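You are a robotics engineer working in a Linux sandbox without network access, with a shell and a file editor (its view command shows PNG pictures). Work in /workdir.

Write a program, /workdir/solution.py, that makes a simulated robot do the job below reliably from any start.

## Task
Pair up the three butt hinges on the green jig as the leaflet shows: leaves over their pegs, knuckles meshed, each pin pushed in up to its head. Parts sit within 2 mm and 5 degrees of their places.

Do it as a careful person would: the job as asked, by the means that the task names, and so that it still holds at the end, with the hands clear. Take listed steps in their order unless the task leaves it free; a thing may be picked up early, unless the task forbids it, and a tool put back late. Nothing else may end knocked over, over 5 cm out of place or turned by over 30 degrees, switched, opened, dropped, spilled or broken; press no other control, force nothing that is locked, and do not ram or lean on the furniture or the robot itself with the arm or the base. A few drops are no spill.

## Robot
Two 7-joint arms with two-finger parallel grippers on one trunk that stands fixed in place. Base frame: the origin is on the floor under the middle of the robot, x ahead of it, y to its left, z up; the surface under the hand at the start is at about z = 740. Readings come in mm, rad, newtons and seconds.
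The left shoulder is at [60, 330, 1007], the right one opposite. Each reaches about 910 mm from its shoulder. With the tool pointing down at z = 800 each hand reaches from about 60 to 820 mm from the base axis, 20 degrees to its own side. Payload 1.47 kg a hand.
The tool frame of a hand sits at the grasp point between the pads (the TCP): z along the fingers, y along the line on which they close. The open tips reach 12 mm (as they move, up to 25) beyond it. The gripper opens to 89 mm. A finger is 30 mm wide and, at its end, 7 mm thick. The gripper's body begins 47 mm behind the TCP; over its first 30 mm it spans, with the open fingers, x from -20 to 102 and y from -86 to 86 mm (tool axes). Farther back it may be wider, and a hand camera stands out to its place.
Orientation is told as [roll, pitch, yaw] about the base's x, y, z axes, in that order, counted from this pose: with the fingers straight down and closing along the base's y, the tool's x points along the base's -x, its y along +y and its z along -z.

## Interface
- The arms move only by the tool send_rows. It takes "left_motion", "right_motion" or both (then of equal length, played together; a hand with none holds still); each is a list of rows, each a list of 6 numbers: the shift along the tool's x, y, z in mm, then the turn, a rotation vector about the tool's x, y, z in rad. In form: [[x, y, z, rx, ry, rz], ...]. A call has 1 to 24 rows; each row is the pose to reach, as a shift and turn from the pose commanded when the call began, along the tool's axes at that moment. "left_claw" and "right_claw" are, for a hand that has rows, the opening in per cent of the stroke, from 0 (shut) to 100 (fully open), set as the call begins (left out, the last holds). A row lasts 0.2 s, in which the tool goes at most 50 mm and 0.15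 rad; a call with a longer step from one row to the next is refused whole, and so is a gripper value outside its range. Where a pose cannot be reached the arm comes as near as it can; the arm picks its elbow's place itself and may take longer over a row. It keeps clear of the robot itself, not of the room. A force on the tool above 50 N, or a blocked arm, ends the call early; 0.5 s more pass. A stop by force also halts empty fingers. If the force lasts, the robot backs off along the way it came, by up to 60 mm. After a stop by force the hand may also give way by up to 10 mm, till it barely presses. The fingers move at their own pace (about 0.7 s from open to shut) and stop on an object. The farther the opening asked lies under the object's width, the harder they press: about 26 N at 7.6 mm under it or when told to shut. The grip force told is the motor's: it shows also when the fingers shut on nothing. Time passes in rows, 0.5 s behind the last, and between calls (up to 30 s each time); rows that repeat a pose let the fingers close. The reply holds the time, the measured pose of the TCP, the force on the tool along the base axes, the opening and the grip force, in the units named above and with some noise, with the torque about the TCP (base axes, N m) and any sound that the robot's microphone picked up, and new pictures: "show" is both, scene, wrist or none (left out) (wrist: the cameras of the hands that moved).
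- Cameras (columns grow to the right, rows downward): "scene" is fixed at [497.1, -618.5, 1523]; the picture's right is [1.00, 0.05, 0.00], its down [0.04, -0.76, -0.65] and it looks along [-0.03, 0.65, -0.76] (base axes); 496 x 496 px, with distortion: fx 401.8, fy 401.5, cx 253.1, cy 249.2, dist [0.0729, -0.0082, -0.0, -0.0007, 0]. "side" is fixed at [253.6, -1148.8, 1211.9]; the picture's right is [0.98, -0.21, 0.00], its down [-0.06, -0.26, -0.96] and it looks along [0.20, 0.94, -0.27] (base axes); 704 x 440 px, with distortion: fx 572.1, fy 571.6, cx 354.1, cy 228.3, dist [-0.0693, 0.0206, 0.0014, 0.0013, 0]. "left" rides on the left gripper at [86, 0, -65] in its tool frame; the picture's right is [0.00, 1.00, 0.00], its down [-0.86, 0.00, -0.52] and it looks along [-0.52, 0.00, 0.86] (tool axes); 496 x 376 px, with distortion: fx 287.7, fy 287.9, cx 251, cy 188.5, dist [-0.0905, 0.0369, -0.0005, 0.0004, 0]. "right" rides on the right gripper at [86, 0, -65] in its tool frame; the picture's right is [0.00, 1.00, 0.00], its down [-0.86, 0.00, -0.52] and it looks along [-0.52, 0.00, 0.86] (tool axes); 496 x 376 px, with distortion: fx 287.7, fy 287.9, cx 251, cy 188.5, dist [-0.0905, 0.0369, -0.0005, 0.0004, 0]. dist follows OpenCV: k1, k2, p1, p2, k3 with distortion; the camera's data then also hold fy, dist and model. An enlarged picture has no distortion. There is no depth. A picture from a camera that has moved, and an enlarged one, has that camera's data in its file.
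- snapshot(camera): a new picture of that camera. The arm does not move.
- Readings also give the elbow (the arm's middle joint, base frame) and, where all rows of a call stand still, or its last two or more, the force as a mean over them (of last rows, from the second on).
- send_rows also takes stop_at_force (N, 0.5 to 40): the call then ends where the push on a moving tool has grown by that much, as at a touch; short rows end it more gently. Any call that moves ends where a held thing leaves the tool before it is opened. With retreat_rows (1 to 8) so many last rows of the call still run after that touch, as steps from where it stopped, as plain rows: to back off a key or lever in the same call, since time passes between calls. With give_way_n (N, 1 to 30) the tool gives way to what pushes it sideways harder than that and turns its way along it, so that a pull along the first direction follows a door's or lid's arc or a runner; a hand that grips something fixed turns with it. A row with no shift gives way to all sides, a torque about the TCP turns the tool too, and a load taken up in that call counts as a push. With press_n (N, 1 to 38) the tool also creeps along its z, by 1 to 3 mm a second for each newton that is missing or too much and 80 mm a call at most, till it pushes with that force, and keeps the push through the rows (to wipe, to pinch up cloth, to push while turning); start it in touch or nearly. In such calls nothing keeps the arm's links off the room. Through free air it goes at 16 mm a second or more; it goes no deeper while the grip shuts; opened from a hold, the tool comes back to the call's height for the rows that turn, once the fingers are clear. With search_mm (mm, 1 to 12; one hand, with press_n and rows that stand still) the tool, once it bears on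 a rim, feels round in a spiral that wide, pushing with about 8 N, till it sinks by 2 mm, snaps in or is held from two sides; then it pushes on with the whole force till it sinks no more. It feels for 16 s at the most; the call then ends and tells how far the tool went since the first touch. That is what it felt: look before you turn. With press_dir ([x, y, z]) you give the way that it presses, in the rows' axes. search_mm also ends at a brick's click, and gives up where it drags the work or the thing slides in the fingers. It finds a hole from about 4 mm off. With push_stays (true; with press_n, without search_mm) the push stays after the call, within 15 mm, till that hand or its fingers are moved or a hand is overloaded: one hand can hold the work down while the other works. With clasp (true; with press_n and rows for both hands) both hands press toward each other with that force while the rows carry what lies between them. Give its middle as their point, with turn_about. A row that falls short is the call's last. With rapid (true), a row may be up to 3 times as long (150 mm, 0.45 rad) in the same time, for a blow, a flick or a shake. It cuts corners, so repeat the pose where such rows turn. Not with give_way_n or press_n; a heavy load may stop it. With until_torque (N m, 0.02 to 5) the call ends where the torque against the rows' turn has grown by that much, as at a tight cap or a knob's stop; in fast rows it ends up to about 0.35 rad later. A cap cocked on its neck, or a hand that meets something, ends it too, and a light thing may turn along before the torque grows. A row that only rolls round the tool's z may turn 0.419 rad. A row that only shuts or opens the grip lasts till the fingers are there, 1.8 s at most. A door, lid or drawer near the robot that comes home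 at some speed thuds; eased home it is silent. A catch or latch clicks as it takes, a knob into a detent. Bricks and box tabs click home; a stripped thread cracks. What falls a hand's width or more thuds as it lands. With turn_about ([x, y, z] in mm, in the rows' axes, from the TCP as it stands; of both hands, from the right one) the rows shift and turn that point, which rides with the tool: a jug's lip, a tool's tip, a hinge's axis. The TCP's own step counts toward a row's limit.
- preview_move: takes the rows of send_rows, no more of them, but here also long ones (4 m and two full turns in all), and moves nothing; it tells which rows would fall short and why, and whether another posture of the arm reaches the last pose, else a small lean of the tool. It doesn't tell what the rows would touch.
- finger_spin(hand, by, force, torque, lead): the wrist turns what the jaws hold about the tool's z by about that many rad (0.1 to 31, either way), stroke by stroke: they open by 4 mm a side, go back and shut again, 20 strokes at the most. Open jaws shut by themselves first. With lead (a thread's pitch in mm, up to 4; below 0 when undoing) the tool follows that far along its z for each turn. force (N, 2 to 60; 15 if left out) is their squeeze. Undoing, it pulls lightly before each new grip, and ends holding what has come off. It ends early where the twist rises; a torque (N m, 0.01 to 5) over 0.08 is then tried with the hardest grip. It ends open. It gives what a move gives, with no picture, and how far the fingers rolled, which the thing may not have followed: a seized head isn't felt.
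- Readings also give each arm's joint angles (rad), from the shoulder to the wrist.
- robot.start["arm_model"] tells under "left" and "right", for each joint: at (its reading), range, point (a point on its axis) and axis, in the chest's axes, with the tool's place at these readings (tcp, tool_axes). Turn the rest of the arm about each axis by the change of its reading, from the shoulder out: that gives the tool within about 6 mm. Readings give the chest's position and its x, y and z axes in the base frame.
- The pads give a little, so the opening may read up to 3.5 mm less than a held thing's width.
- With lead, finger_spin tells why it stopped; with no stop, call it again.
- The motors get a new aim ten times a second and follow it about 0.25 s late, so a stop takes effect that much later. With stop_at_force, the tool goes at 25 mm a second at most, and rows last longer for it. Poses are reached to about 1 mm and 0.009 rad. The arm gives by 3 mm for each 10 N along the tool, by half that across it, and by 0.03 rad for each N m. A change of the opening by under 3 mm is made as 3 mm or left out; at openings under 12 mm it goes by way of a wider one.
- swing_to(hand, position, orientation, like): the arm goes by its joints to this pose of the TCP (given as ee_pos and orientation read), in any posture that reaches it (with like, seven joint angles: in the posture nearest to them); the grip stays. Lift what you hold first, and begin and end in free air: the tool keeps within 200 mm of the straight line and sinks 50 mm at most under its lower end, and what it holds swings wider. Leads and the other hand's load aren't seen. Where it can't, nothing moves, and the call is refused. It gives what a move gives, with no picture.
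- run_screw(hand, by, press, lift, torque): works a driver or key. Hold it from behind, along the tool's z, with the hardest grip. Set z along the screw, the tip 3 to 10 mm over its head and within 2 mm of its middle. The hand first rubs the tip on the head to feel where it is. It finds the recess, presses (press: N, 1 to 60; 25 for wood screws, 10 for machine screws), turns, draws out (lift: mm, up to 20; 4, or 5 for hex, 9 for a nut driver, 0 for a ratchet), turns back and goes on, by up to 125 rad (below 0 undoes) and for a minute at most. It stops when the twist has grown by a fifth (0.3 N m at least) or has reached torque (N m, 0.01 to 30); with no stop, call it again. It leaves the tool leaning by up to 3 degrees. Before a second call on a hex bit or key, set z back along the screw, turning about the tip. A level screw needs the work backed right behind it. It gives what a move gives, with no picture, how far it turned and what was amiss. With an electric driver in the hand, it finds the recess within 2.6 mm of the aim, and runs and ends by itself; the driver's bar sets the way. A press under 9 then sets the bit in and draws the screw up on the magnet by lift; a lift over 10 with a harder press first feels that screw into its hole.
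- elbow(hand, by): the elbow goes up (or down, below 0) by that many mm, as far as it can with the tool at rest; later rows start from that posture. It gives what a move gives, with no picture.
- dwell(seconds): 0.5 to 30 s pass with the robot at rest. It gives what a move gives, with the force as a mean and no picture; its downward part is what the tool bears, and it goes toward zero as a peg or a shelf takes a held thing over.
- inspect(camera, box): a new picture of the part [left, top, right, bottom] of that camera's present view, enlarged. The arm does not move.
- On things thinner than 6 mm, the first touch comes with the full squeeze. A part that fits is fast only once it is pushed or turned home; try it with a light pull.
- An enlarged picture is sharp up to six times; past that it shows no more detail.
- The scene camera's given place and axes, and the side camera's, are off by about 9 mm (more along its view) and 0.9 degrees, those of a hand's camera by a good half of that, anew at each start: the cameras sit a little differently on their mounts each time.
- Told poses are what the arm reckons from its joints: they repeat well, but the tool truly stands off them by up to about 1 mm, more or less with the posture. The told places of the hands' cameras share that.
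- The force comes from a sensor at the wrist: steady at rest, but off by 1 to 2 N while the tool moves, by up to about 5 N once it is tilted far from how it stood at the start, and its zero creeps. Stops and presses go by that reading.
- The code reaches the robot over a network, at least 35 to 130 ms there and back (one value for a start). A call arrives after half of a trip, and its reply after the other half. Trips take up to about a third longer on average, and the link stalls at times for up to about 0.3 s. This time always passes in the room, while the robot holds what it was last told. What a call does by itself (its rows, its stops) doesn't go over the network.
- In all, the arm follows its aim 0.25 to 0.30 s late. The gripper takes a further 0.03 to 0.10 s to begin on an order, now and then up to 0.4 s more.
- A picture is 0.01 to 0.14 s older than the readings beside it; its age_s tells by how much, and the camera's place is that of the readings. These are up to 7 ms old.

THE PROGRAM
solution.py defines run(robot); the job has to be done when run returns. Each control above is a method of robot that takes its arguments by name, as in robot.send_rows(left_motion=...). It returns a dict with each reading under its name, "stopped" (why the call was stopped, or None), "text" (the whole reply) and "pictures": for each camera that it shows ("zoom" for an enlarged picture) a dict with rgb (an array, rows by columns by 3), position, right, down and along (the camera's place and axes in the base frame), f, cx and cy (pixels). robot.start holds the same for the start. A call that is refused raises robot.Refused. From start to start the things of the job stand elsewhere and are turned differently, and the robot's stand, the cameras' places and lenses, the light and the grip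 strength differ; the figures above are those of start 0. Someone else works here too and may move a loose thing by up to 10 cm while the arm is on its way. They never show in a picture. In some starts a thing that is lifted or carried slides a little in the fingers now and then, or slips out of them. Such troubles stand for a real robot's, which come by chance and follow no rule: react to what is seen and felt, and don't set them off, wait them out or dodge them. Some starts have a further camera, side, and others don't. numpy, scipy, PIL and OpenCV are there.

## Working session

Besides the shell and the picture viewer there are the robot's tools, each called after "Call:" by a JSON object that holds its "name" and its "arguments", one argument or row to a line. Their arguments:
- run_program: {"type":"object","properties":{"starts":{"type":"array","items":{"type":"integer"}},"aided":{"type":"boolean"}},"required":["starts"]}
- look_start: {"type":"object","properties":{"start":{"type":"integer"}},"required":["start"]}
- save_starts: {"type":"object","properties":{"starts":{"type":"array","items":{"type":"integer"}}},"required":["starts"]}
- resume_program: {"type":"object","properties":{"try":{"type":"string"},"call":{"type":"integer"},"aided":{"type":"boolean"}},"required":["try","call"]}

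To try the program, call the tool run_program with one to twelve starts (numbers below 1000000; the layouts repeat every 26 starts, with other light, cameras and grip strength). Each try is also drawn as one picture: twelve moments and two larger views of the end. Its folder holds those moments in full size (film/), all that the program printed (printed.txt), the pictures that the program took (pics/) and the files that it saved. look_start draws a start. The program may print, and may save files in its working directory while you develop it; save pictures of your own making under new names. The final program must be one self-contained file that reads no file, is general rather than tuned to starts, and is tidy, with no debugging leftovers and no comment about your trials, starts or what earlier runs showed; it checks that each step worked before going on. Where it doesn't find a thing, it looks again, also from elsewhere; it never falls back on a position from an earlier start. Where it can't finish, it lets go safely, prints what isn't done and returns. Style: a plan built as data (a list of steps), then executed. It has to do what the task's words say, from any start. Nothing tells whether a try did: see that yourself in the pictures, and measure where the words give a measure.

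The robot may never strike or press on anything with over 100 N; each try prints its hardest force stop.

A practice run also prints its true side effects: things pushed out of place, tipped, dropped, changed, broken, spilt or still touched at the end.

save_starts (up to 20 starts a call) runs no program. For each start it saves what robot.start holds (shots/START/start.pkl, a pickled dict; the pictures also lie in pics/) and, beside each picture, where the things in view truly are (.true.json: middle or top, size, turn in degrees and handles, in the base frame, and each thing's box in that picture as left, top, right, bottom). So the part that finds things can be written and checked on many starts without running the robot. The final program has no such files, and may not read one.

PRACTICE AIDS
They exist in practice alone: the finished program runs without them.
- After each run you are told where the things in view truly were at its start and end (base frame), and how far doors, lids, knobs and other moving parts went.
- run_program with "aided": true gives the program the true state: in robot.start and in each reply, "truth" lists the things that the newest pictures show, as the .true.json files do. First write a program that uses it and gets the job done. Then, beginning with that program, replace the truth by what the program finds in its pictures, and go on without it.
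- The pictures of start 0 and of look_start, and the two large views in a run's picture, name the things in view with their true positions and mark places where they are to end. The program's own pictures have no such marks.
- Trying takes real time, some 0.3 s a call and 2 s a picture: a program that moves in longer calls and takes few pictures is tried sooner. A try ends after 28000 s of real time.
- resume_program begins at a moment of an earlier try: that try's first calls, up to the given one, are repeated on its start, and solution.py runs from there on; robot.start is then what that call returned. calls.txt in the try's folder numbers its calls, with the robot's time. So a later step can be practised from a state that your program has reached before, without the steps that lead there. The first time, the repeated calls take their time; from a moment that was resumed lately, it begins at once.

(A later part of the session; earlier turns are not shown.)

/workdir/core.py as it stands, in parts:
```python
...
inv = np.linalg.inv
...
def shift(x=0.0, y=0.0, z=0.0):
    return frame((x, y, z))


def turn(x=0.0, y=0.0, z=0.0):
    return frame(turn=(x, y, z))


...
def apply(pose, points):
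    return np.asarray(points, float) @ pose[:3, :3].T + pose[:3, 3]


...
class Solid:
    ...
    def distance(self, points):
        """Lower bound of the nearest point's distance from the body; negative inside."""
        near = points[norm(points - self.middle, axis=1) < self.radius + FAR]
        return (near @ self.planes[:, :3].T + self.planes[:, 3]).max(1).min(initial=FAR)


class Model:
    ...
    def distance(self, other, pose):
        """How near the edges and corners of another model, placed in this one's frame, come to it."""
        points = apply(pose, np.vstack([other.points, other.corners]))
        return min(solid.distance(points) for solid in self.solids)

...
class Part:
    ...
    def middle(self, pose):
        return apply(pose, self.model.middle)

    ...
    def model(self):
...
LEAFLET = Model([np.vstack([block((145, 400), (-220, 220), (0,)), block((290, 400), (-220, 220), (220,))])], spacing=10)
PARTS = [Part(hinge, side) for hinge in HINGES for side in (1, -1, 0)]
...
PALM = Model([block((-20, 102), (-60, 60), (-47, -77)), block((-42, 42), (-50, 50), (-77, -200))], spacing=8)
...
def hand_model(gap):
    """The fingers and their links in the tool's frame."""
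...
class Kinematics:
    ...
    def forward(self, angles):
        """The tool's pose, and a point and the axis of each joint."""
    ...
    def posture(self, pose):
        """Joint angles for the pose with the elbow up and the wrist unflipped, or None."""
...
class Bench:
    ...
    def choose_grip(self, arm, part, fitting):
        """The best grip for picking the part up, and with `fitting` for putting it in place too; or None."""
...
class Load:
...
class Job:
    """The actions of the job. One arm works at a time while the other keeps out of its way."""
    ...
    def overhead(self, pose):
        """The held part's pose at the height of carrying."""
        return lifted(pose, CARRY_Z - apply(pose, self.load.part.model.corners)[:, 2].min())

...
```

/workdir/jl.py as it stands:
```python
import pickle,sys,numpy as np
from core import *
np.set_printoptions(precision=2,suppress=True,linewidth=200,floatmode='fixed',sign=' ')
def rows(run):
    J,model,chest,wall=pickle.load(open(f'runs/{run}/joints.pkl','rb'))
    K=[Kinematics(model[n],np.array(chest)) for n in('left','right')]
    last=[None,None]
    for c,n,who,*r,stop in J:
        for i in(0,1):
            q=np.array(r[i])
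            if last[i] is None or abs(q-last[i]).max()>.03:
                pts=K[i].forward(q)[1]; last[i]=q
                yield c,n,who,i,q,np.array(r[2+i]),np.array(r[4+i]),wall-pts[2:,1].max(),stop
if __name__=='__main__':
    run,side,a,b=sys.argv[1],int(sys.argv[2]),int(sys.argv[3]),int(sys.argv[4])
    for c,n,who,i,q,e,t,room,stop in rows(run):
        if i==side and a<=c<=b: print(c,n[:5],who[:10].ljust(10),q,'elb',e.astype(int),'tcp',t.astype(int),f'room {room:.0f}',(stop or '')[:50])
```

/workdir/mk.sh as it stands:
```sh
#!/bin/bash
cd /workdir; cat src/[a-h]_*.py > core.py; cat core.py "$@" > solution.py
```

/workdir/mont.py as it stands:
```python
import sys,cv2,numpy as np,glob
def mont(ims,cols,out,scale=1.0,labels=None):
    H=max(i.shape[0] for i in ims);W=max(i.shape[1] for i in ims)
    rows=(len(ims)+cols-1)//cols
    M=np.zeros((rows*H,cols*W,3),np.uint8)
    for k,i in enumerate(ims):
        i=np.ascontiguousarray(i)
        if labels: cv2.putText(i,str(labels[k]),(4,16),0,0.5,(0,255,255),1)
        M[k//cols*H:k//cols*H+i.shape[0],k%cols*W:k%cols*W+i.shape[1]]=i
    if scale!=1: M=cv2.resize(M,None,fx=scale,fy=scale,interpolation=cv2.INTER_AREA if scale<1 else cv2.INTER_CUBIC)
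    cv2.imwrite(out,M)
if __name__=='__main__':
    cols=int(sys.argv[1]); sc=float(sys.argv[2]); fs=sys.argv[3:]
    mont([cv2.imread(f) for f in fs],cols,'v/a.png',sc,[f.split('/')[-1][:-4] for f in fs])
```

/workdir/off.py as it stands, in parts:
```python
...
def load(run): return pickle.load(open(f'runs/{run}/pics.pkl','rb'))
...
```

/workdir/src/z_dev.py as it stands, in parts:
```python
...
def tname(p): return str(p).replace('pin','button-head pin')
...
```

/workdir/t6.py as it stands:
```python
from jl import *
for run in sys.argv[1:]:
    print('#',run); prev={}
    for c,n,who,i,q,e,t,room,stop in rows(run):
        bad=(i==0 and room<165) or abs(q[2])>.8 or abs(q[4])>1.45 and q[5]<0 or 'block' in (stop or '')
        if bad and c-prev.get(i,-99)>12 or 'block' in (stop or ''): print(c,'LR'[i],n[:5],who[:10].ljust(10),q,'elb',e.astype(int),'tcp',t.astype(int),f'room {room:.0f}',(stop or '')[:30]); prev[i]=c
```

```bash
cd /workdir && python -c "
import pickle,numpy as np
np.set_printoptions(precision=2,suppress=True,linewidth=200)
s=pickle.load(open('shots/0/start.pkl','rb'))
for n in ('left','right'):
    m=s['arm_model'][n]
    for k in m: print(n,k,np.array(m[k]).round(2).tolist())
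"; python t6.py 023_start0 023_start2 023_start6 023_start7 | cut -c1-170 | head -70
```

```text
left at [0.74, -0.25, -0.07, 1.96, -0.02, 1.43, -2.47]
left range [[-3.05, 3.05], [-2.02, 2.06], [-3.05, 3.05], [-0.05, 3.16], [-3.05, 3.05], [-1.66, 3.11], [-3.05, 3.05]]
left point [[60.0, 330.0, 0.0], [60.0, 330.0, 0.0], [6.7, 378.3, 284.0], [47.0, 347.1, 296.9], [322.9, 131.7, 324.7], [322.9, 131.7, 324.7], [382.5, 84.7, 227.6]]
left axis [[0.0, 0.0, -1.0], [0.67, 0.74, 0.0], [0.18, -0.16, -0.97], [0.62, 0.79, -0.02], [-0.78, 0.61, 0.14], [0.62, 0.79, -0.0], [0.0, 0.0, 1.0]]
# 023_start0
1 R swing find_jig   [ 1.42 -0.53 -0.82  2.06 -0.38  1.47 -2.43] elb [  80 -451 1278] tcp [ 419 -195 1068] room 784 
21 L send_ travel     [-0.55  0.38  0.83  2.25 -0.62 -0.02  0.17] elb [  200   370  1266] tcp [ 612  114  902] room 204 
37 L send_ grasp      [ 1.57  0.02 -0.88  2.74  1.28  0.08 -1.06] elb [   99   292  1298] tcp [ 379  138  785] room 265 
51 L send_ park       [ 1.56  0.46 -1.15  2.25  0.61  0.19 -0.01] elb [  109   180  1259] tcp [ 597  137  900] room 390 
144 L send_ travel     [ 0.98 -0.21 -0.87  2.75  0.69  0.21 -1.04] elb [   77   377  1300] tcp [ 452  269  834] room 208 
157 L send_ release    [ 1.29  0.91 -0.96  1.79  1.17  0.53 -0.23] elb [  170   102  1164] tcp [ 656   58  817] room 482 
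169 R send_ grasp      [-0.76 -0.30  1.02  2.90 -0.68  0.00  1.58] elb [  46 -256 1294] tcp [ 410 -247  809] room 817 
182 R send_ rise       [-2.31 -0.64  2.83  1.77  0.13  0.30  0.53] elb [ 216 -182 1213] tcp [ 643   18  833] room 593 
195 R send_ carry      [-2.19 -0.55  2.47  2.35  0.09 -0.33  0.45] elb [ 195 -197 1236] tcp [ 626 -206  822] room 787 
208 R send_ rise       [-1.55 -0.86  2.21  2.00  0.41  0.09  0.62] elb [  98  -87 1175] tcp [ 586   41  834] room 549 
226 L send_ travel     [ 1.08 -0.31 -0.83  2.89  0.28  0.07 -0.52] elb [   67   398  1296] tcp [ 417  207  835] room 181 
239 L send_ release    [ 2.98 -1.01 -2.14  1.59 -1.42  0.80  1.42] elb [  326   328  1140] tcp [651 -38 818] room 221 
244 L swing park       [ 1.73 -0.75 -1.19  2.09 -0.95  1.05  0.94] elb [  137   506  1234] tcp [  566   211  1051] room 62 stopped (left hand): the arm w
271 R send_ travel     [ 1.06  0.67 -1.13  2.31 -0.92 -0.47  1.36] elb [ 199 -178 1222] tcp [ 621 -255  835] room 760 
285 R send_ carry      [ 1.68  0.79 -1.14  2.39 -0.53 -0.23  1.46] elb [  81 -103 1198] tcp [528 -56 799] room 644 
# 023_start2
13 R send_ travel     [-2.13  0.59  2.43  2.33 -0.71  0.83  0.65] elb [  21 -457 1273] tcp [ 521 -270 1069] room 811 
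23 L send_ travel     [-2.05  0.45  2.36  2.36 -0.71  0.62  0.65] elb [   49   431  1286] tcp [  539   216  1037] room 95 stopped in row 8 (left hand): 
55 R send_ grasp      [-1.04  0.08  0.97  2.62 -1.46  0.17  1.97] elb [ 123 -353 1297] tcp [ 477 -313  807] room 831 
68 R send_ rise       [-0.05  0.98  0.94  1.50 -1.31  0.82  1.37] elb [ 321 -301 1145] tcp [ 650   64  834] room 493 
81 R send_ carry      [-0.91  0.65  0.91  2.11 -2.21  0.23  1.69] elb [ 216 -465 1221] tcp [ 633 -281  823] room 837 
94 R send_ release    [ 0.04  0.93  0.97  1.73 -1.81  1.06  1.87] elb [ 311 -275 1158] tcp [ 586   88  817] room 448 
138 R send_ grasp      [-1.16 -0.16  1.11  2.94 -0.06 -0.18  0.67] elb [  93 -288 1300] tcp [ 435 -372  808] room 825 
151 R send_ rise       [-2.35 -0.57  2.82  1.89  0.25  0.26  0.36] elb [ 212 -200 1227] tcp [645 -33 835] room 594 
164 R send_ carry      [-2.09 -0.72  2.07  2.16  2.07  0.55 -1.73] elb [ 205 -169 1211] tcp [ 641 -330  824] room 702 
177 R send_ rise       [-2.05 -0.76  2.77  1.59  2.37 -0.45 -1.62] elb [ 185 -127 1186] tcp [588 -11 834] room 473 
271 L send_ travel     [ 0.64 -0.37 -0.05  2.43 -0.36  0.76  0.81] elb [   16   366  1298] tcp [ 442  120  998] room 146 
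291 R send_ travel     [-0.26 -1.77 -0.89  3.01 -0.83  1.62 -0.36] elb [-233 -293  980] tcp [ 167 -491  900] room 794 
296 L swing travel     [-0.09 -0.06 -0.02  2.27  0.17  0.36 -0.26] elb [   96   334  1302] tcp [ 611  390  993] room 148 
311 L send_ travel     [-0.05 -0.52 -0.12  2.55 -0.01  0.76 -0.16] elb [ -39  331 1286] tcp [ 454  390  999] room 149 
329 L send_ travel     [-1.29 -0.92  1.78  1.76  0.65  0.61  0.44] elb [   42    85  1176] tcp [572 -93 985] room 433 
343 L send_ travel     [-1.33 -1.02  1.80  1.61  0.65  0.66  0.53] elb [   48    69  1149] tcp [ 571 -139  982] room 452 
374 L swing travel     [-0.10 -0.05 -0.02  2.27  0.18  0.36 -0.27] elb [   96   335  1301] tcp [ 611  391  993] room 148 
389 L send_ travel     [-0.10 -0.52 -0.08  2.55  0.03  0.75 -0.19] elb [ -38  325 1288] tcp [ 454  390  998] room 148 
395 L send_ travel     [ 0.26 -1.82 -0.50  3.17 -0.57  1.56  0.28] elb [-218  429  979] tcp [ 229  361  900] room 110 stopped in row 2 (left hand): 
401 L send_ travel     [ 0.25 -1.83 -0.51  3.18 -0.60  1.58  0.30] elb [-219  428  975] tcp [ 227  368  895] room 111 stopped in row 2 (left hand): 
407 L send_ travel     [ 0.25 -1.82 -0.52  3.18 -0.64  1.59  0.33] elb [-218  428  978] tcp [ 224  374  892] room 111 stopped in row 1 (left hand): 
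415 L send_ travel     [ 0.25 -1.81 -0.53  3.18 -0.67  1.60  0.36] elb [-220  428  983] tcp [ 223  381  888] room 111 stopped in row 1 (left hand): 
425 L send_ travel     [ 0.25 -1.80 -0.52  3.18 -0.69  1.61  0.39] elb [-220  428  985] tcp [ 221  391  889] room 110 stopped in row 1 (left hand): 
444 R send_ travel     [ 0.06 -1.98 -0.60  3.16 -0.61  1.71  0.07] elb [-224 -375  930] tcp [ 206 -393  900] room 884 stopped in row 4 (left hand): 
455 L send_ travel     [ 0.25 -1.78 -0.51  3.18 -0.71  1.60  0.43] elb [-220  427  990] tcp [ 222  396  890] room 110 stopped in row 1 (left hand): 
459 L send_ travel     [ 0.26 -1.80 -0.51  3.18 -0.73  1.64  0.46] elb [-219  430  984] tcp [ 219  401  889] room 109 stopped in row 1 (left hand): 
461 L send_ travel     [ 0.26 -1.80 -0.51  3.18 -0.78  1.68  0.51] elb [-219  429  983] tcp [ 211  416  889] room 109 stopped in row 1 (left hand): 
465 L send_ travel     [ 0.26 -1.81 -0.51  3.18 -0.80  1.71  0.54] elb [-218  430  981] tcp [ 206  424  887] room 109 stopped in row 1 (left hand): 
467 L send_ travel     [ 0.26 -1.81 -0.50  3.18 -0.90  1.83  0.67] elb [-219  430  981] tcp [ 184  456  889] room 109 stopped in row 1 (left hand): 
469 L send_ travel     [ 0.26 -1.83 -0.48  3.18 -0.96  1.96  0.77] elb [-219  430  977] tcp [ 156  480  893] room 109 stopped in row 1 (left hand): 
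471 L send_ park       [ 0.26 -1.84 -0.46  3.18 -0.98  2.04  0.84] elb [-218  428  974] tcp [ 139  493  898] room 110 stopped in row 1 (left hand): 
479 L send_ travel     [ 0.26 -1.84 -0.46  3.17 -0.99  2.06  0.87] elb [-218  429  973] tcp [ 134  495  899] room 110 stopped in row 1 (left hand): 
507 L send_ travel     [ 0.26 -1.81 -0.47  3.16 -0.96  2.02  0.89] elb [-220  428  982] tcp [ 139  492  899] room 112 stopped in row 2 (left hand): 
513 L send_ travel     [ 0.26 -1.83 -0.46  3.16 -0.97  2.06  0.92] elb [-219  428  978] tcp [ 131  494  900] room 111 stopped in row 1 (left hand): 
519 L send_ travel     [ 0.26 -1.82 -0.45  3.17 -0.96  2.07  0.96] elb [-220  428  980] tcp [ 128  492  898] room 111 stopped in row 1 (left hand): 
546 L send_ travel     [ 0.26 -1.81 -0.44  3.16 -0.94  2.09  0.99] elb [-219  426  981] tcp [ 122  492  899] room 112 stopped in row 2 (left hand): 
548 L send_ travel     [ 0.22 -1.79 -0.44  3.16 -0.93  2.04  0.96] elb [-225  414  988] tcp [ 125  491  898] room 118 stopped in row 2 (left hand): 
550 L send_ travel     [ 0.26 -1.82 -0.45  3.16 -0.94  2.08  0.99] elb [-220  427  980] tcp [ 123  492  899] room 112 stopped in row 1 (left hand): 
558 L send_ travel     [ 0.26 -1.83 -0.44  3.16 -0.91  2.09  1.03] elb [-219  427  979] tcp [ 122  486  896] room 112 stopped in row 2 (left hand): 
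564 L send_ park       [ 0.26 -1.81 -0.43  3.16 -0.88  2.07  1.06] elb [-220  427  982] tcp [ 125  479  895] room 112 stopped in row 1 (left hand): 
565 L swing park       [ 0.20 -1.77 -0.40  3.15 -0.84  2.00  1.00] elb [-227  409  998] tcp [ 126  478  897] room 126 stopped (left hand): the arm w
588 L send_ travel     [ 0.20 -1.62 -0.40  3.12 -0.82  1.85  1.01] elb [-225  408 1041] tcp [ 151  474  901] room 129 stopped in row 3 (left hand): 
590 L send_ travel     [ 0.26 -1.53 -0.41  3.07 -0.81  1.77  1.01] elb [-215  424 1066] tcp [ 175  467  909] room 115 stopped in row 3 (left hand): 
594 L send_ travel     [ 0.21 -1.50 -0.37  3.08 -0.77  1.72  0.99] elb [-218  407 1075] tcp [ 178  463  908] room 131 stopped in row 2 (left hand): 
596 L send_ travel     [ 0.29 -1.44 -0.29  3.07 -0.68  1.66  1.07] elb [-207  426 1096] tcp [ 196  436  912] room 113 stopped in row 3 (left hand): 
610 L send_ travel     [-1.53 -1.01  2.13  1.57  0.29  0.45  0.85] elb [   92    64  1139] tcp [ 582 -166  882] room 457 
624 L send_ travel     [-0.34 -0.56  0.84  2.43  0.32  0.76  0.30] elb [ -46  251 1273] tcp [ 442  119  999] room 261 
645 L swing travel     [-0.10 -0.06 -0.01  2.27  0.18  0.35 -0.26] elb [   95   334  1303] tcp [ 611  390  993] room 149 
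660 L send_ travel     [-0.07 -0.52 -0.10  2.56  0.01  0.74 -0.17] elb [ -40  327 1287] tcp [ 454  390  997] room 149 
666 L send_ travel     [ 0.26 -1.82 -0.49  3.17 -0.57  1.56  0.28] elb [-218  428  978] tcp [ 229  361  900] room 111 stopped in row 2 (left hand): 
670 L send_ travel     [ 0.26 -1.83 -0.50  3.19 -0.61  1.60  0.33] elb [-218  428  975] tcp [ 223  371  892] room 110 stopped in row 2 (left hand): 
# 023_start6
13 R send_ travel     [-2.09  0.60  2.40  2.32 -0.75  0.86  0.68] elb [  25 -463 1271] tcp [ 521 -270 1070] room 811 Traceback (most recent call last):
  File "<string>", line 7, in <module>
    for k in m: print(n,k,np.array(m[k]).round(2).tolist())
                          ~~~~~~~~~~~~~~~~~~~~^^^
numpy._core._exceptions._UFuncOutputCastingError: Cannot cast ufunc 'multiply' output from dtype('float64') to dtype('bool') with casting rule 'same_kind'
```

```bash
cd /workdir && python jl.py 023_start7 0 0 130 | cut -c1-150 | head -60; python jl.py 023_start7 1 0 130 | cut -c1-150 | head -60
```

```text
1 swing find_jig   [ 0.22 -0.41  0.04  2.29 -0.17  0.73  0.35] elb [  -7  343 1297] tcp [  520   230  1089] room 284 
5 swing park       [-0.31 -0.67 -0.03  2.44  0.09  1.08 -0.36] elb [ -74  288 1269] tcp [  399   429  1061] room 210 
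16 swing travel     [ 0.42  0.20 -0.01  2.11 -1.47  0.31  1.75] elb [  160   285  1284] tcp [ 616   88  939] room 333 
19 send_ travel     [ 0.31  0.39  0.07  1.89 -0.86  0.53  1.36] elb [  211   277  1258] tcp [ 665  133  898] room 344 
21 send_ travel     [-0.70  0.53  0.91  2.13 -0.61  0.07  0.01] elb [  221   411  1244] tcp [ 658  164  902] room 214 
23 send_ travel     [-2.26  0.62  2.40  2.34 -0.66  0.81  0.48] elb [  -1  459 1267] tcp [  521   330  1071] room 177 
25 swing travel     [ 0.12 -0.11  0.02  2.57 -0.28  0.22  0.41] elb [   78   327  1303] tcp [ 528  257  900] room 305 
28 send_ travel     [ 0.12  0.04  0.11  2.42 -0.61  0.21  0.79] elb [  121   317  1297] tcp [ 561  199  895] room 310 
30 send_ travel     [ 0.19  0.21 -0.02  2.32 -0.88  0.27  1.62] elb [  171   309  1281] tcp [ 574  234  835] room 321 
31 send_ grasp      [ 0.22  0.29 -0.06  2.29 -0.98  0.23  1.72] elb [  192   303  1272] tcp [ 575  232  807] room 328 
33 send_ grasp      [ 0.26  0.36 -0.10  2.26 -1.06  0.20  1.82] elb [  209   296  1261] tcp [ 577  229  785] room 336 
35 send_ carry      [ 0.24  0.33 -0.08  2.28 -1.01  0.22  1.77] elb [  202   298  1266] tcp [ 577  228  795] room 332 
36 send_ carry      [ 0.20  0.26 -0.02  2.29 -0.89  0.27  1.65] elb [  182   305  1277] tcp [ 577  228  823] room 324 
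37 send_ carry      [-0.24  0.65  0.43  1.83 -0.57  0.28  0.60] elb [  273   359  1211] tcp [ 712  205  822] room 268 
39 send_ carry      [-0.24  0.67  0.42  1.83 -0.57  0.24  0.61] elb [  277   360  1207] tcp [ 712  206  812] room 266 
41 send_ carry      [-0.23  0.69  0.39  1.84 -0.58  0.20  0.62] elb [  284   360  1201] tcp [ 712  207  798] room 267 
43 send_ release    [-0.26  0.66  0.43  1.85 -0.56  0.23  0.59] elb [  276   364  1209] tcp [ 712  209  816] room 263 
44 send_ rise       [-0.29  0.62  0.47  1.85 -0.53  0.27  0.56] elb [  267   368  1216] tcp [ 712  213  835] room 260 
45 send_ travel     [ 0.19  0.35 -0.02  2.12 -1.08  0.11  1.22] elb [  206   302  1265] tcp [ 644  187  861] room 328 
47 send_ park       [ 0.10  0.26  0.10  2.15 -0.87  0.18  1.01] elb [  183   313  1277] tcp [ 644  187  901] room 316 
48 swing park       [-0.34 -0.67 -0.01  2.45  0.11  1.08 -0.37] elb [ -73  284 1269] tcp [  399   429  1060] room 210 
101 swing enter_pin  [-0.04  0.37 -0.00  1.61  0.27  1.18  1.43] elb [  214   335  1260] tcp [ 634  301  953] room 288 
110 swing park       [-0.31 -0.67 -0.02  2.44  0.09  1.08 -0.36] elb [ -74  287 1269] tcp [  399   429  1060] room 210 
126 swing travel     [-0.10 -0.34 -0.02  2.74  0.12  0.37 -0.22] elb [   11   326  1300] tcp [ 460  376  900] room 263 
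129 send_ travel     [-0.09 -0.23  0.13  2.67  0.07  0.28 -0.03] elb [   43   320  1303] tcp [ 494  318  899] room 315 
1 swing find_jig   [ 1.48 -0.43 -0.88  2.03 -0.33  1.40 -2.43] elb [  92 -424 1287] tcp [ 432 -165 1055] room 804 
3 swing find_jig   [ 0.24 -0.41  0.02  2.29 -0.19  0.74  0.36] elb [  -6 -345 1297] tcp [ 520 -230 1089] room 870 
6 swing travel     [ 0.80  0.49 -0.07  1.70 -1.13  0.57  1.63] elb [ 191 -199 1240] tcp [ 617   88  938] room 550 
9 send_ travel     [ 0.65  0.72  0.03  1.36 -0.71  0.83  1.40] elb [ 245 -189 1192] tcp [ 673   48  897] room 565 
11 send_ travel     [ 0.07  0.59  0.44  1.79 -0.71  0.14  0.43] elb [ 261 -293 1223] tcp [ 670   21  901] room 671 
13 send_ travel     [-0.12 -0.37  0.47  2.27 -0.03  0.69  0.38] elb [   1 -299 1297] tcp [ 520 -168 1070] room 808 
15 swing park       [ 0.26 -0.69  0.02  2.47 -0.08  1.07  0.30] elb [ -82 -366 1266] tcp [ 399 -249 1059] room 889 
49 swing travel     [ 0.38  0.07  0.04  2.33 -0.77  0.32  1.11] elb [ 128 -300 1295] tcp [ 548 -116  900] room 755 
50 send_ travel     [ 0.38  0.09  0.03  2.34 -0.81  0.29  1.14] elb [ 132 -300 1294] tcp [ 548 -116  894] room 756 
52 send_ travel     [ 0.28  0.00 -0.02  2.45 -0.62  0.23  0.84] elb [ 111 -315 1300] tcp [ 545 -186  895] room 825 
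54 send_ travel     [ 0.49  0.29 -0.29  2.21 -1.88  0.01  2.25] elb [ 184 -279 1273] tcp [ 570 -160  834] room 808 
55 send_ grasp      [ 0.41  0.36 -0.18  2.16 -2.07  0.05  2.46] elb [ 202 -278 1263] tcp [ 569 -156  807] room 804 
57 send_ grasp      [ 0.34  0.42 -0.08  2.13 -2.20  0.09  2.58] elb [ 218 -278 1254] tcp [ 569 -153  785] room 801 
59 send_ carry      [ 0.36  0.39 -0.12  2.14 -2.15  0.07  2.53] elb [ 212 -278 1257] tcp [ 570 -153  795] room 802 
60 send_ carry      [ 0.45  0.33 -0.22  2.18 -1.94  0.03  2.32] elb [ 192 -278 1267] tcp [ 569 -154  821] room 802 
61 send_ carry      [ 0.59  0.47 -0.21  2.03 -1.35  0.09  1.86] elb [ 214 -240 1244] tcp [606 -59 822] room 711 stopped in row 5 (right hand): the hel
63 send_ rise       [ 0.56  0.43 -0.18  2.05 -1.29  0.11  1.79] elb [ 208 -246 1251] tcp [605 -61 834] room 712 
64 send_ travel     [ 0.57  0.28  0.01  2.08 -0.97  0.40  1.42] elb [ 171 -258 1273] tcp [573 -21 890] room 661 
66 send_ travel     [ 0.45  0.18 -0.01  2.22 -0.90  0.30  1.25] elb [ 155 -284 1286] tcp [573 -92 893] room 731 
68 send_ travel     [ 0.48  0.17  0.01  2.23 -0.89  0.34  1.28] elb [ 148 -283 1287] tcp [556 -73 892] room 712 
70 send_ travel     [ 0.37  0.08 -0.02  2.35 -0.77  0.25  1.06] elb [ 131 -304 1295] tcp [ 557 -144  894] room 782 
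72 send_ travel     [ 0.60  0.36 -0.34  2.15 -1.61 -0.01  2.02] elb [ 193 -260 1264] tcp [ 584 -117  834] room 769 
73 send_ grasp      [ 0.55  0.43 -0.26  2.08 -1.92  0.01  2.35] elb [ 211 -254 1251] tcp [ 584 -114  808] room 767 
75 send_ grasp      [ 0.48  0.48 -0.17  2.04 -2.05  0.05  2.48] elb [ 224 -254 1242] tcp [ 584 -111  788] room 764 
77 send_ carry      [ 0.50  0.45 -0.20  2.06 -2.00  0.04  2.42] elb [ 219 -255 1248] tcp [ 584 -111  797] room 765 
78 send_ carry      [ 0.62  0.40 -0.34  2.10 -1.77 -0.01  2.21] elb [ 199 -252 1258] tcp [ 584 -110  823] room 763 
79 send_ carry      [ 0.65  1.10  0.12  0.99 -0.78  0.60  1.28] elb [ 283 -152 1094] tcp [ 698  169  820] room 484 
81 send_ carry      [ 0.67  1.12  0.10  0.95 -0.79  0.63  1.27] elb [ 281 -147 1085] tcp [ 697  170  814] room 480 
83 send_ carry      [ 0.68  1.16  0.10  0.92 -0.79  0.64  1.26] elb [ 281 -143 1076] tcp [ 698  170  803] room 478 
85 send_ release    [ 0.68  1.12  0.10  0.94 -0.78  0.66  1.24] elb [ 280 -146 1086] tcp [ 697  170  821] room 478 
87 send_ travel     [ 0.89  0.91 -0.07  1.25 -0.97  0.65  1.56] elb [ 229 -128 1146] tcp [ 629  188  850] room 450 
89 send_ travel     [ 0.42  0.41 -0.11  1.97 -1.02  0.20  1.29] elb [ 212 -268 1255] tcp [ 667 -109  887] room 749 
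91 send_ travel     [ 0.28  0.39 -0.10  2.01 -0.96  0.11  1.12] elb [ 215 -292 1258] tcp [ 681 -178  887] room 817 
93 send_ travel     [ 0.79  0.68 -0.77  1.96 -1.16 -0.38  1.44] elb [ 235 -202 1211] tcp [ 676 -154  835] room 812 
94 send_ grasp      [ 0.87  0.81 -0.86  1.96 -1.03 -0.48  1.41] elb [ 244 -176 1183] tcp [ 677 -155  806] room 807 
96 send_ grasp      [ 0.90  0.90 -0.89  1.97 -0.91 -0.54  1.36] elb [ 248 -160 1162] tcp [ 677 -154  784] room 790 
98 send_ carry      [ 0.89  0.86 -0.88  1.97 -0.94 -0.51  1.36] elb [ 246 -166 1172] tcp [ 677 -154  794] room 796 
99 send_ carry      [ 0.85  0.74 -0.83  1.98 -1.06 -0.43  1.40] elb [ 237 -187 1197] tcp [ 676 -153  823] room 811 
100 send_ carry      [ 1.32  0.81 -0.50  1.59 -0.64  0.47  1.57] elb [ 144  -98 1174] tcp [ 535  188  823] room 452 
104 send_ carry      [ 1.34  0.87 -0.52  1.59 -0.67  0.43  1.62] elb [ 144  -90 1161] tcp [ 534  188  799] room 451 
107 send_ carry      [ 1.29  0.90 -0.50  1.52 -0.64  0.44  1.58] elb [ 157  -89 1153] tcp [ 554  188  799] room 451 
108 send_ carry      [ 1.10  1.03 -0.41  1.26 -0.56  0.48  1.40] elb [ 204  -94 1117] tcp [ 625  189  799] room 450 
109 send_ carry      [ 1.08  1.06 -0.41  1.21 -0.55  0.50  1.39] elb [ 209  -93 1109] tcp [ 635  188  799] room 450 
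112 send_ release    [ 1.08  1.02 -0.40  1.23 -0.55  0.52  1.37] elb [ 208  -98 1119] tcp [ 635  188  818] room 450 
114 send_ travel     [ 1.12  0.94 -0.43  1.29 -0.57  0.51  1.39] elb [ 196 -100 1141] tcp [ 629  188  851] room 451 
116 send_ travel     [ 0.91  0.96 -0.14  1.09 -0.31  0.81  1.03] elb [ 230 -121 1132] tcp [ 609  189  837] room 450 
117 send_ push_home  [ 0.91  1.03 -0.14  1.10 -0.32  0.74  1.06] elb [ 236 -115 1113] tcp [ 609  188  793] room 451 
118 send_ push_home  [ 0.89  1.09 -0.14  1.00 -0.30  0.78  1.03] elb [ 243 -115 1098] tcp [ 624  188  791] room 450 
119 send_ push_home  [ 0.88  1.11 -0.13  0.95 -0.29  0.81  1.02] elb [ 247 -114 1089] tcp [ 627  189  792] room 448 
120 send_ push_home  [ 0.89  1.09 -0.14  1.00 -0.30  0.78  1.04] elb [ 243 -114 1098] tcp [ 622  188  792] room 449 
121 send_ rise       [ 0.89  1.02 -0.13  1.00 -0.29  0.85  1.01] elb [ 239 -118 1116] tcp [ 622  188  834] room 449 
122 send_ travel     [ 1.12  0.95 -0.43  1.28 -0.57  0.52  1.38] elb [ 196 -101 1138] tcp [ 629  188  851] room 450 
124 send_ park       [ 1.11  0.87 -0.41  1.27 -0.55  0.59  1.31] elb [ 190 -110 1159] tcp [ 629  189  899] room 449 
125 swing park       [ 0.26 -0.69  0.02  2.46 -0.08  1.08  0.30] elb [ -82 -366 1265] tcp [ 399 -249 1060] room 888 
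```

```bash
cd /workdir && ls shots; cat runs/023_start0/printed.txt | tail -20; ls runs/023_start0 | grep -v '^f[0-9]'; grep -n swing runs/023_start7/calls.txt | head -5; sed -n 1,8p runs/023_start7/calls.txt | cut -c1-200
python - <<'E'
import json,glob,numpy as np
for s in range(13):
    T={}
    for f in glob.glob(f'shots/{s}/pics/*.true.json'):
        d=json.load(open(f)); d=d if isinstance(d,list) else d.get('things',d)
        for t in d: T[t['name']]=t
    if not T: continue
    j=[t for n,t in T.items() if 'jig' in n][0]
    c=np.array(j['centre'])
    print(s,c.round(0),j['yaw'],' '.join(f"{n.split()[0][:2]}{n.split()[1][:2]}({t['centre'][0]-c[0]:.0f},{t['centre'][1]-c[1]:.0f},{t['yaw']:.0f})" for n,t in sorted(T.items(),key=lambda k:k[0].split()[1:]+k[0].split()[:1]) if 'leaf ' in n+' ' or 'pin' in n))
E
```

```text
0
1
10
11
12
2
3
4
5
6
7
8
9
Could not lay the steel two-knuckle leaf over its pegs: it slipped out of the fingers.
Could not lay the steel two-knuckle leaf over its pegs: it slipped out of the fingers.
All three hinges are paired up.
calls.txt
dev.txt
film
film.png
joints.pkl
pics
pics.pkl
printed.txt
solution.py
1:1 4.2 s swing_to
3:3 8.6 s swing_to
5:5 10.8 s swing_to
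6:6 13.0 s swing_to
15:15 32.1 s swing_to
1 4.2 s swing_to
2 4.3 s snapshot
3 8.6 s swing_to
4 8.7 s snapshot
5 10.8 s swing_to
6 13.0 s swing_to
7 14.2 s send_rows
8 14.3 s snapshotTraceback (most recent call last):
  File "<stdin>", line 8, in <module>
IndexError: list index out of range
```

View /workdir/start0/pics/000_scene.png

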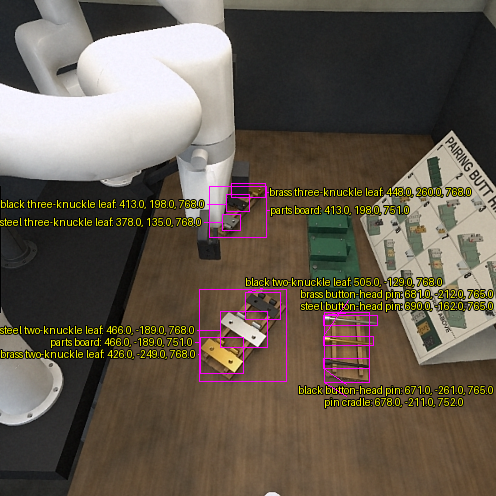

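```bash
cd /workdir && ls shots/3/pics; python - <<'E'
import json,glob,numpy as np
for s in range(13):
    T={}
    for f in glob.glob(f'shots/{s}/pics/*.true.json'):
        d=json.load(open(f)); d=d if isinstance(d,list) else d.get('things',d)
        for t in d: T[t['name']]=t
    if s==0: print(list(T))
    print(s,' '.join(f"{n.split()[0][:2]}{n.split()[1][:2]}({t['centre'][0]:.0f},{t['centre'][1]:.0f},{t['yaw']:.0f})" for n,t in sorted(T.items(),key=lambda k:k[0].split()[1:]+k[0].split()[:1]) if 'leaf ' in n+' ' or 'pin' in n.split()[-1]))
E
for r in runs/019* runs/023* runs/017*; do echo $r $(grep -h wall $r/dev.txt | tail -1); done
```

```text
000_left.json
000_left.png
000_left.true.json
000_right.json
000_right.png
000_right.true.json
000_scene.json
000_scene.png
000_scene.true.json
000_side.json
000_side.png
000_side.true.json
['steel three-knuckle leaf', 'steel two-knuckle leaf', 'steel button-head pin', 'brass three-knuckle leaf', 'brass two-knuckle leaf', 'brass button-head pin', 'black three-knuckle leaf', 'black two-knuckle leaf', 'black button-head pin', 'parts board', 'pin cradle']
0 blbu(671,-261,-94) brbu(681,-212,-94) stbu(690,-162,-94) blth(413,198,61) brth(448,260,61) stth(378,135,61) bltw(505,-129,-123) brtw(426,-249,-123) sttw(466,-189,-123)
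1 blbu(733,-351,-90) brbu(739,-301,-90) stbu(745,-251,-90) blth(554,223,82) brth(564,294,82) stth(543,152,82) bltw(617,-195,-123) brtw(539,-317,-123) sttw(578,-256,-123)
2 blbu(696,-372,-81) brbu(694,-321,-81) stbu(692,-271,-81) blth(510,141,111) brth(485,208,111) stth(535,74,111) bltw(531,-255,-124) brtw(450,-374,-124) sttw(490,-315,-124)
3 blbu(700,-258,-84) brbu(701,-208,-84) stbu(701,-157,-84) blth(515,380,53) brth(559,437,53) stth(472,322,53) bltw(443,-92,-107) brtw(402,-230,-107) sttw(422,-161,-107)
4 blbu(705,-379,-64) brbu(688,-332,-64) stbu(672,-284,-64) blth(505,102,100) brth(493,173,100) stth(518,31,100) bltw(460,-170,-96) brtw(446,-313,-96) sttw(453,-242,-96)
5 blbu(743,-276,-90) brbu(749,-226,-90) stbu(754,-176,-90) blth(724,389,70) brth(749,457,70) stth(700,321,70) bltw(571,-197,-66) brtw(630,-328,-66) sttw(600,-262,-66)
6 blbu(682,-342,-80) brbu(678,-292,-80) stbu(675,-241,-80) blth(695,324,93) brth(691,396,93) stth(699,252,93) bltw(495,-162,-81) brtw(516,-304,-81) sttw(505,-233,-81)
7 blbu(742,-245,-80) brbu(739,-195,-80) stbu(737,-145,-80) blth(540,288,124) brth(499,347,124) stth(580,228,124) bltw(592,-80,-95) brtw(580,-224,-95) sttw(586,-152,-95)
8 blbu(735,-367,-83) brbu(734,-317,-83) stbu(734,-266,-83) blth(696,267,90) brth(696,339,90) stth(697,195,90) bltw(558,-282,-75) brtw(596,-421,-75) sttw(577,-351,-75)
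9 blbu(742,-293,-84) brbu(743,-243,-84) stbu(744,-193,-84) blth(578,294,113) brth(550,360,113) stth(607,228,113) bltw(612,-141,-122) brtw(535,-262,-122) sttw(573,-202,-122)
10 blbu(658,-347,-85) brbu(660,-297,-85) stbu(662,-246,-85) blth(458,142,109) brth(435,211,109) stth(481,74,109) bltw(499,-121,-100) brtw(472,-263,-100) sttw(485,-192,-100)
11 blbu(605,-324,-97) brbu(617,-275,-97) stbu(630,-226,-97) blth(435,176,67) brth(464,242,67) stth(407,110,67) bltw(437,-166,-108) brtw(393,-303,-108) sttw(415,-235,-108)
12 blbu(668,-227,-65) brbu(652,-179,-65) stbu(636,-131,-65) blth(561,354,107) brth(540,423,107) stth(582,285,107) bltw(508,-33,-92) brtw(504,-177,-92) sttw(506,-105,-92)
runs/019_start0 wall 590.0374087285545 jig (613 41 739 h-0 p0 r-0) d 549.2741101911636
runs/019_start1 wall 540.1069356118655 jig (664 -10 739 h0 p-0 r-0) d 550.4268909170399
runs/019_start2 wall 538.5121471942402 jig (614 -10 740 h0 p0 r-0) d 548.3243152150524
runs/019_start4 wall 487.9120514683254 jig (664 -61 740 h0 p-0 r-0) d 548.7350743828921
runs/019_start6 wall 540.5982921659877 jig (664 -10 740 h0 p-0 r-0) d 550.6767803193977
runs/019_start7 wall 638.7145360623886 jig (664 90 740 h-0 p0 r-0) d 548.9944492084502
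runs/023_start0 wall 589.7667521058236 jig (614 41 739 h0 p-0 r-0) d 549.0405807233925
runs/023_start2 wall 538.8870790637789 jig (614 -10 740 h0 p0 r-0) d 548.4255913053469
runs/023_start6 wall 540.8759097647712 jig (664 -10 740 h0 p-0 r-0) d 550.8616859942202
runs/023_start7 wall 639.0064599140126 jig (664 90 740 h-0 p0 r-0) d 549.4157117365618
runs/017_start0 wall 589.8287553684982 jig (613 41 739 h0 p-0 r-0) d 548.9655282553048
runs/017_start1 wall 540.3005599035911 jig (664 -10 739 h0 p-0 r-0) d 550.5923981686734
runs/017_start4 wall 488.51037772130087 jig (664 -61 740 h0 p-0 r-0) d 549.3655574086661
runs/017_start5 wall 590.3272025790134 jig (715 39 740 h0 p-0 r-0) d 551.2170717912124
runs/017_start8 wall 488.8212569558673 jig (664 -61 740 h0 p0 r-0) d 549.8671644459756
```

```bash
cd /workdir && ./mk.sh src/z_dev.py && cat > sim1.py <<'E'
import json,glob,pickle
from core import *
from dbg import tname
np.set_printoptions(precision=2,suppress=True,linewidth=200,floatmode='fixed',sign=' ')
class R: start=pickle.load(open('shots/0/start.pkl','rb'))
JIGS={0:(614,40),1:(664,-10),2:(614,-10),3:(664,90),4:(664,-60),5:(714,40),6:(664,-10),7:(664,90),8:(664,-60),9:(714,40),10:(614,-10),11:(614,-10),12:(614,90)}
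def layout(s):
    T={}
    for f in glob.glob(f'shots/{s}/pics/*.true.json'):
        d=json.load(open(f)); d=d if isinstance(d,list) else d.get('things',d)
        for t in d: T[t['name']]=t
    job=Job(R); jig=shift(*JIGS[s],740)
    for a in job.arms.values(): a.jig=jig
    job.bench.wall=jig[1,3]+549
    for p in PARTS:
        t=T[tname(p)]; P=turn(z=math.radians(t['yaw']+(-90 if p.side>0 else 90)))@p.racked
        P=shift(*(np.array(t['centre'])-p.middle(P))[:2])@P
        job.bench.lies[p]=job.bench.racks[p]=P
    return job
def way(job,arm,a,b,corners,name):
    K=arm.kinematics; qa,qb=K.posture(a),K.posture(b)
    if qa is None or qb is None: print(name,'NONE'); return
    F=[K.forward(q) for q in np.linspace(qa,qb,15)]
    h=np.array([apply(f[0],corners)[:,2].min() for f in F])
    room=min(job.bench.wall-f[1][3:,1].max() for f in F)
    eas=min(LEAFLET.solids[0].distance(apply(inv(arm.jig)@f[0],np.vstack([corners,PALM.corners]))) for f in F)
    print(f'{name:12s}',f'dip {min(h[0],h[-1])-h.min():3.0f} low {h.min():.0f} up {h.max()-max(h[0],h[-1]):3.0f} room {room:3.0f} easel {eas:.0f}',qa[[1,4,5]],qb[[1,4,5]])
if __name__=='__main__':
  for s in (0,2,4,5,6,8,11):
    job=layout(s); print('#',s)
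    for p in PARTS:
        arm=job.arm=job.arms[1 if p.side>0 else -1]
        g=job.bench.choose_grip(arm,p,True)
        if g is None: print(p,'no grip'); continue
        job.load=Load(p,g,inv(g.pose))
        seat=arm.jig@p.seat@(shift(-p.hinge.length-12) if p.is_pin else np.eye(4))
        corners=np.vstack([apply(inv(g.pose),p.model.corners),hand_model(40).corners])
        way(job,arm,job.overhead(job.bench.lies[p])@g.pose,job.overhead(seat)@g.pose,corners,str(p)[:11])
        job.bench.seated.add(p)
E
python sim1.py
```

```text
# 0
steel three  dip   0 low 792 up  15 room 259 easel 30 [-0.17  0.69  0.14] [ 0.51  0.08  0.32]
steel two-k  dip   0 low 792 up  20 room 489 easel 30 [-0.01 -1.08  0.32] [ 0.84 -0.32  0.50]
steel pin    dip   0 low 797 up   6 room 451 easel 30 [ 0.43 -1.82  0.23] [ 0.56 -1.20  0.61]
brass three  dip   0 low 792 up  13 room 263 easel 30 [-0.09  1.12  0.29] [ 0.57 -0.22  0.23]
brass two-k  dip   0 low 792 up  23 room 585 easel 30 [-0.19 -1.17  0.23] [ 0.64 -0.32  0.32]
brass pin    dip  53 low 745 up   0 room 549 easel 30 [ 0.49  0.91 -0.41] [ 0.38 -1.45  0.50]
black three  dip   0 low 793 up  24 room 261 easel 30 [-0.15  1.21  0.16] [ 0.69 -0.31  0.36]
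black two-k  dip   0 low 792 up   0 room 678 easel 30 [ 0.15 -0.95  0.40] [ 0.51 -0.23  0.18]
black pin    dip  47 low 750 up   0 room 647 easel 30 [ 0.43  0.59 -0.43] [ 0.25 -1.74  0.39]
# 2
steel three  dip   0 low 792 up   0 room 276 easel 30 [ 0.29 -0.88  0.32] [ 0.53 -0.12  0.19]
steel two-k  dip   0 low 792 up  20 room 489 easel 30 [-0.02 -1.20  0.13] [ 0.74 -0.32  0.40]
steel pin    dip  68 low 730 up   0 room 451 easel 30 [ 0.43 -0.21 -0.42] [ 0.45 -1.33  0.56]
brass three  dip   0 low 792 up  13 room 221 easel 30 [ 0.04 -1.15  0.13] [ 0.63 -0.27  0.29]
brass two-k  dip   0 low 792 up  20 room 585 easel 30 [-0.12 -1.29  0.01] [ 0.58 -0.28  0.25]
brass pin    dip  59 low 738 up   0 room 549 easel 30 [ 0.45 -0.48 -0.41] [ 0.30 -1.59  0.45]
black three  dip   0 low 793 up  12 room 245 easel 30 [ 0.15 -1.01  0.23] [ 0.78 -0.32  0.44]
black two-k  dip   0 low 793 up   4 room 682 easel 30 [ 0.10 -1.06  0.23] [ 0.46 -0.11  0.14]
black pin    dip  48 low 749 up   0 room 647 easel 30 [ 0.50 -0.79 -0.39] [ 0.19 -1.91  0.34]
# 4
steel three  dip   0 low 792 up   5 room 235 easel 30 [ 0.30 -0.85  0.25] [ 0.71 -0.13  0.33]
steel two-k  dip   0 low 792 up  19 room 489 easel 30 [-0.11 -0.08 -0.12] [ 0.79 -0.21  0.41]
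steel pin    dip  59 low 738 up   0 room 451 easel 30 [ 0.33  1.85  0.29] [ 0.45 -1.44  0.46]
brass three  dip   0 low 792 up  19 room 177 easel 30 [ 0.09 -1.07  0.06] [ 0.84 -0.22  0.46]
brass two-k  dip   0 low 792 up  20 room 586 easel 30 [-0.16  0.55  0.09] [ 0.67 -0.01  0.43]
brass pin    dip  47 low 750 up   0 room 549 easel 30 [ 0.38  1.68  0.34] [ 0.33 -1.73  0.35]
black three  dip   0 low 793 up  21 room 203 easel 30 [ 0.18 -0.97  0.16] [ 1.08 -0.24  0.68]
black two-k  dip   0 low 793 up  16 room 669 easel 30 [-0.01 -1.20  0.03] [ 0.54  0.05  0.20]
black pin    dip  33 low 764 up   0 room 647 easel 30 [ 0.45  1.52  0.39] [ 0.26 -2.08  0.24]
# 5
steel three  dip   1 low 791 up   0 room 225 easel 30 [ 0.55  0.63  0.45] [ 0.76  0.04  0.36]
steel two-k  dip   2 low 790 up  10 room 487 easel 30 [ 0.27  1.59  0.29] [ 1.12 -0.47  0.49]
steel pin    dip  49 low 748 up   0 room 451 easel 30 [ 0.64  0.75 -0.22] [ 0.73 -1.10  0.54]
brass three  dip   5 low 793 up   0 room 108 easel 30 [ 0.76  0.32  0.69] [ 0.91 -0.13  0.69]
brass two-k  dip   0 low 792 up   3 room 585 easel 30 [ 0.35  0.81  0.42] [ 0.93 -0.16  0.52]
brass pin    dip  38 low 760 up   0 room 549 easel 30 [ 0.59  0.58 -0.28] [ 0.57 -1.35  0.41]
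black three  dip   3 low 790 up   0 room 157 easel 30 [ 0.64  0.59  0.56] [ 1.00 -0.16  0.57]
black two-k  dip   0 low 793 up   7 room 682 easel 30 [ 0.23  0.93  0.23] [ 0.77 -0.08  0.37]
black pin    dip  30 low 767 up   0 room 647 easel 30 [ 0.56  0.29 -0.31] [ 0.46 -1.63  0.30]
# 6
steel three  dip   0 low 792 up   0 room 228 easel 30 [ 0.53  0.18  0.19] [ 0.66 -0.06  0.28]
steel two-k  dip   0 low 792 up  20 room 489 easel 30 [ 0.05  1.13  0.05] [ 0.88 -0.23  0.50]
steel pin    dip  62 low 735 up   0 room 451 easel 30 [ 0.40 -0.10 -0.45] [ 0.54 -1.30  0.52]
brass three  dip   0 low 792 up   1 room 125 easel 30 [ 0.51  0.50  0.27] [ 0.76 -0.19  0.38]
brass two-k  dip   0 low 792 up  14 room 585 easel 30 [ 0.05  1.13  0.16] [ 0.70 -0.19  0.33]
brass pin    dip  55 low 742 up   0 room 549 easel 30 [ 0.42 -0.36 -0.44] [ 0.40 -1.57  0.40]
black three  dip   0 low 792 up   1 room 197 easel 30 [ 0.51  0.36  0.21] [ 0.93 -0.24  0.54]
black two-k  dip   0 low 793 up   8 room 682 easel 30 [ 0.08  0.77 -0.05] [ 0.58 -0.05  0.22]
black pin    dip  47 low 750 up   0 room 647 easel 30 [ 0.45 -0.64 -0.42] [ 0.30 -1.88  0.29]
# 8
steel three  dip   0 low 792 up   0 room 197 easel 30 [ 0.55  0.12  0.20] [ 0.71 -0.13  0.33]
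steel two-k  dip   0 low 792 up   6 room 489 easel 30 [ 0.21  0.95  0.32] [ 0.79 -0.21  0.41]
steel pin    dip  56 low 742 up   0 room 451 easel 30 [ 0.51 -0.09 -0.35] [ 0.45 -1.44  0.46]
brass three  dip   0 low 792 up   1 room 128 easel 30 [ 0.52  0.45  0.25] [ 0.84 -0.22  0.46]
brass two-k  dip   1 low 792 up   0 room 585 easel 30 [ 0.29  0.86  0.42] [ 0.64 -0.12  0.27]
brass pin    dip  47 low 750 up   0 room 549 easel 30 [ 0.52 -0.37 -0.34] [ 0.33 -1.73  0.35]
black three  dip   1 low 792 up   1 room 172 easel 30 [ 0.52  0.30  0.21] [ 1.08 -0.24  0.68]
black two-k  dip   0 low 793 up   5 room 682 easel 30 [ 0.16  1.01  0.22] [ 0.54  0.05  0.20]
black pin    dip  38 low 760 up   0 room 647 easel 30 [ 0.56 -0.68 -0.31] [ 0.26 -2.08  0.24]
# 11
steel three  dip   0 low 792 up  15 room 240 easel 30 [-0.02  1.20 -0.03] [ 0.53 -0.12  0.19]
steel two-k  dip   0 low 792 up  29 room 490 easel 30 [-0.21 -0.10  0.20] [ 0.82 -0.04  0.68]
steel pin    dip   0 low 797 up   7 room 451 easel 30 [ 0.25 -2.08  0.25] [ 0.45 -1.33  0.56]
brass three  dip   0 low 792 up  15 room 220 easel 30 [-0.04  1.17  0.20] [ 0.63 -0.27  0.29]
brass two-k  dip   0 low 792 up  30 room 587 easel 30 [-0.31  0.19  0.36] [ 0.68  0.08  0.70]
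brass pin    dip   0 low 797 up   4 room 549 easel 30 [ 0.22 -2.31  0.19] [ 0.30 -1.59  0.45]
black three  dip   0 low 793 up  24 room 226 easel 30 [-0.06  1.23  0.08] [ 0.78 -0.32  0.44]
black two-k  dip   0 low 793 up  10 room 680 easel 30 [-0.08 -1.19  0.19] [ 0.46 -0.11  0.14]
black pin    dip  54 low 744 up   0 room 647 easel 30 [ 0.29  0.37 -0.55] [ 0.19 -1.91  0.34]
```

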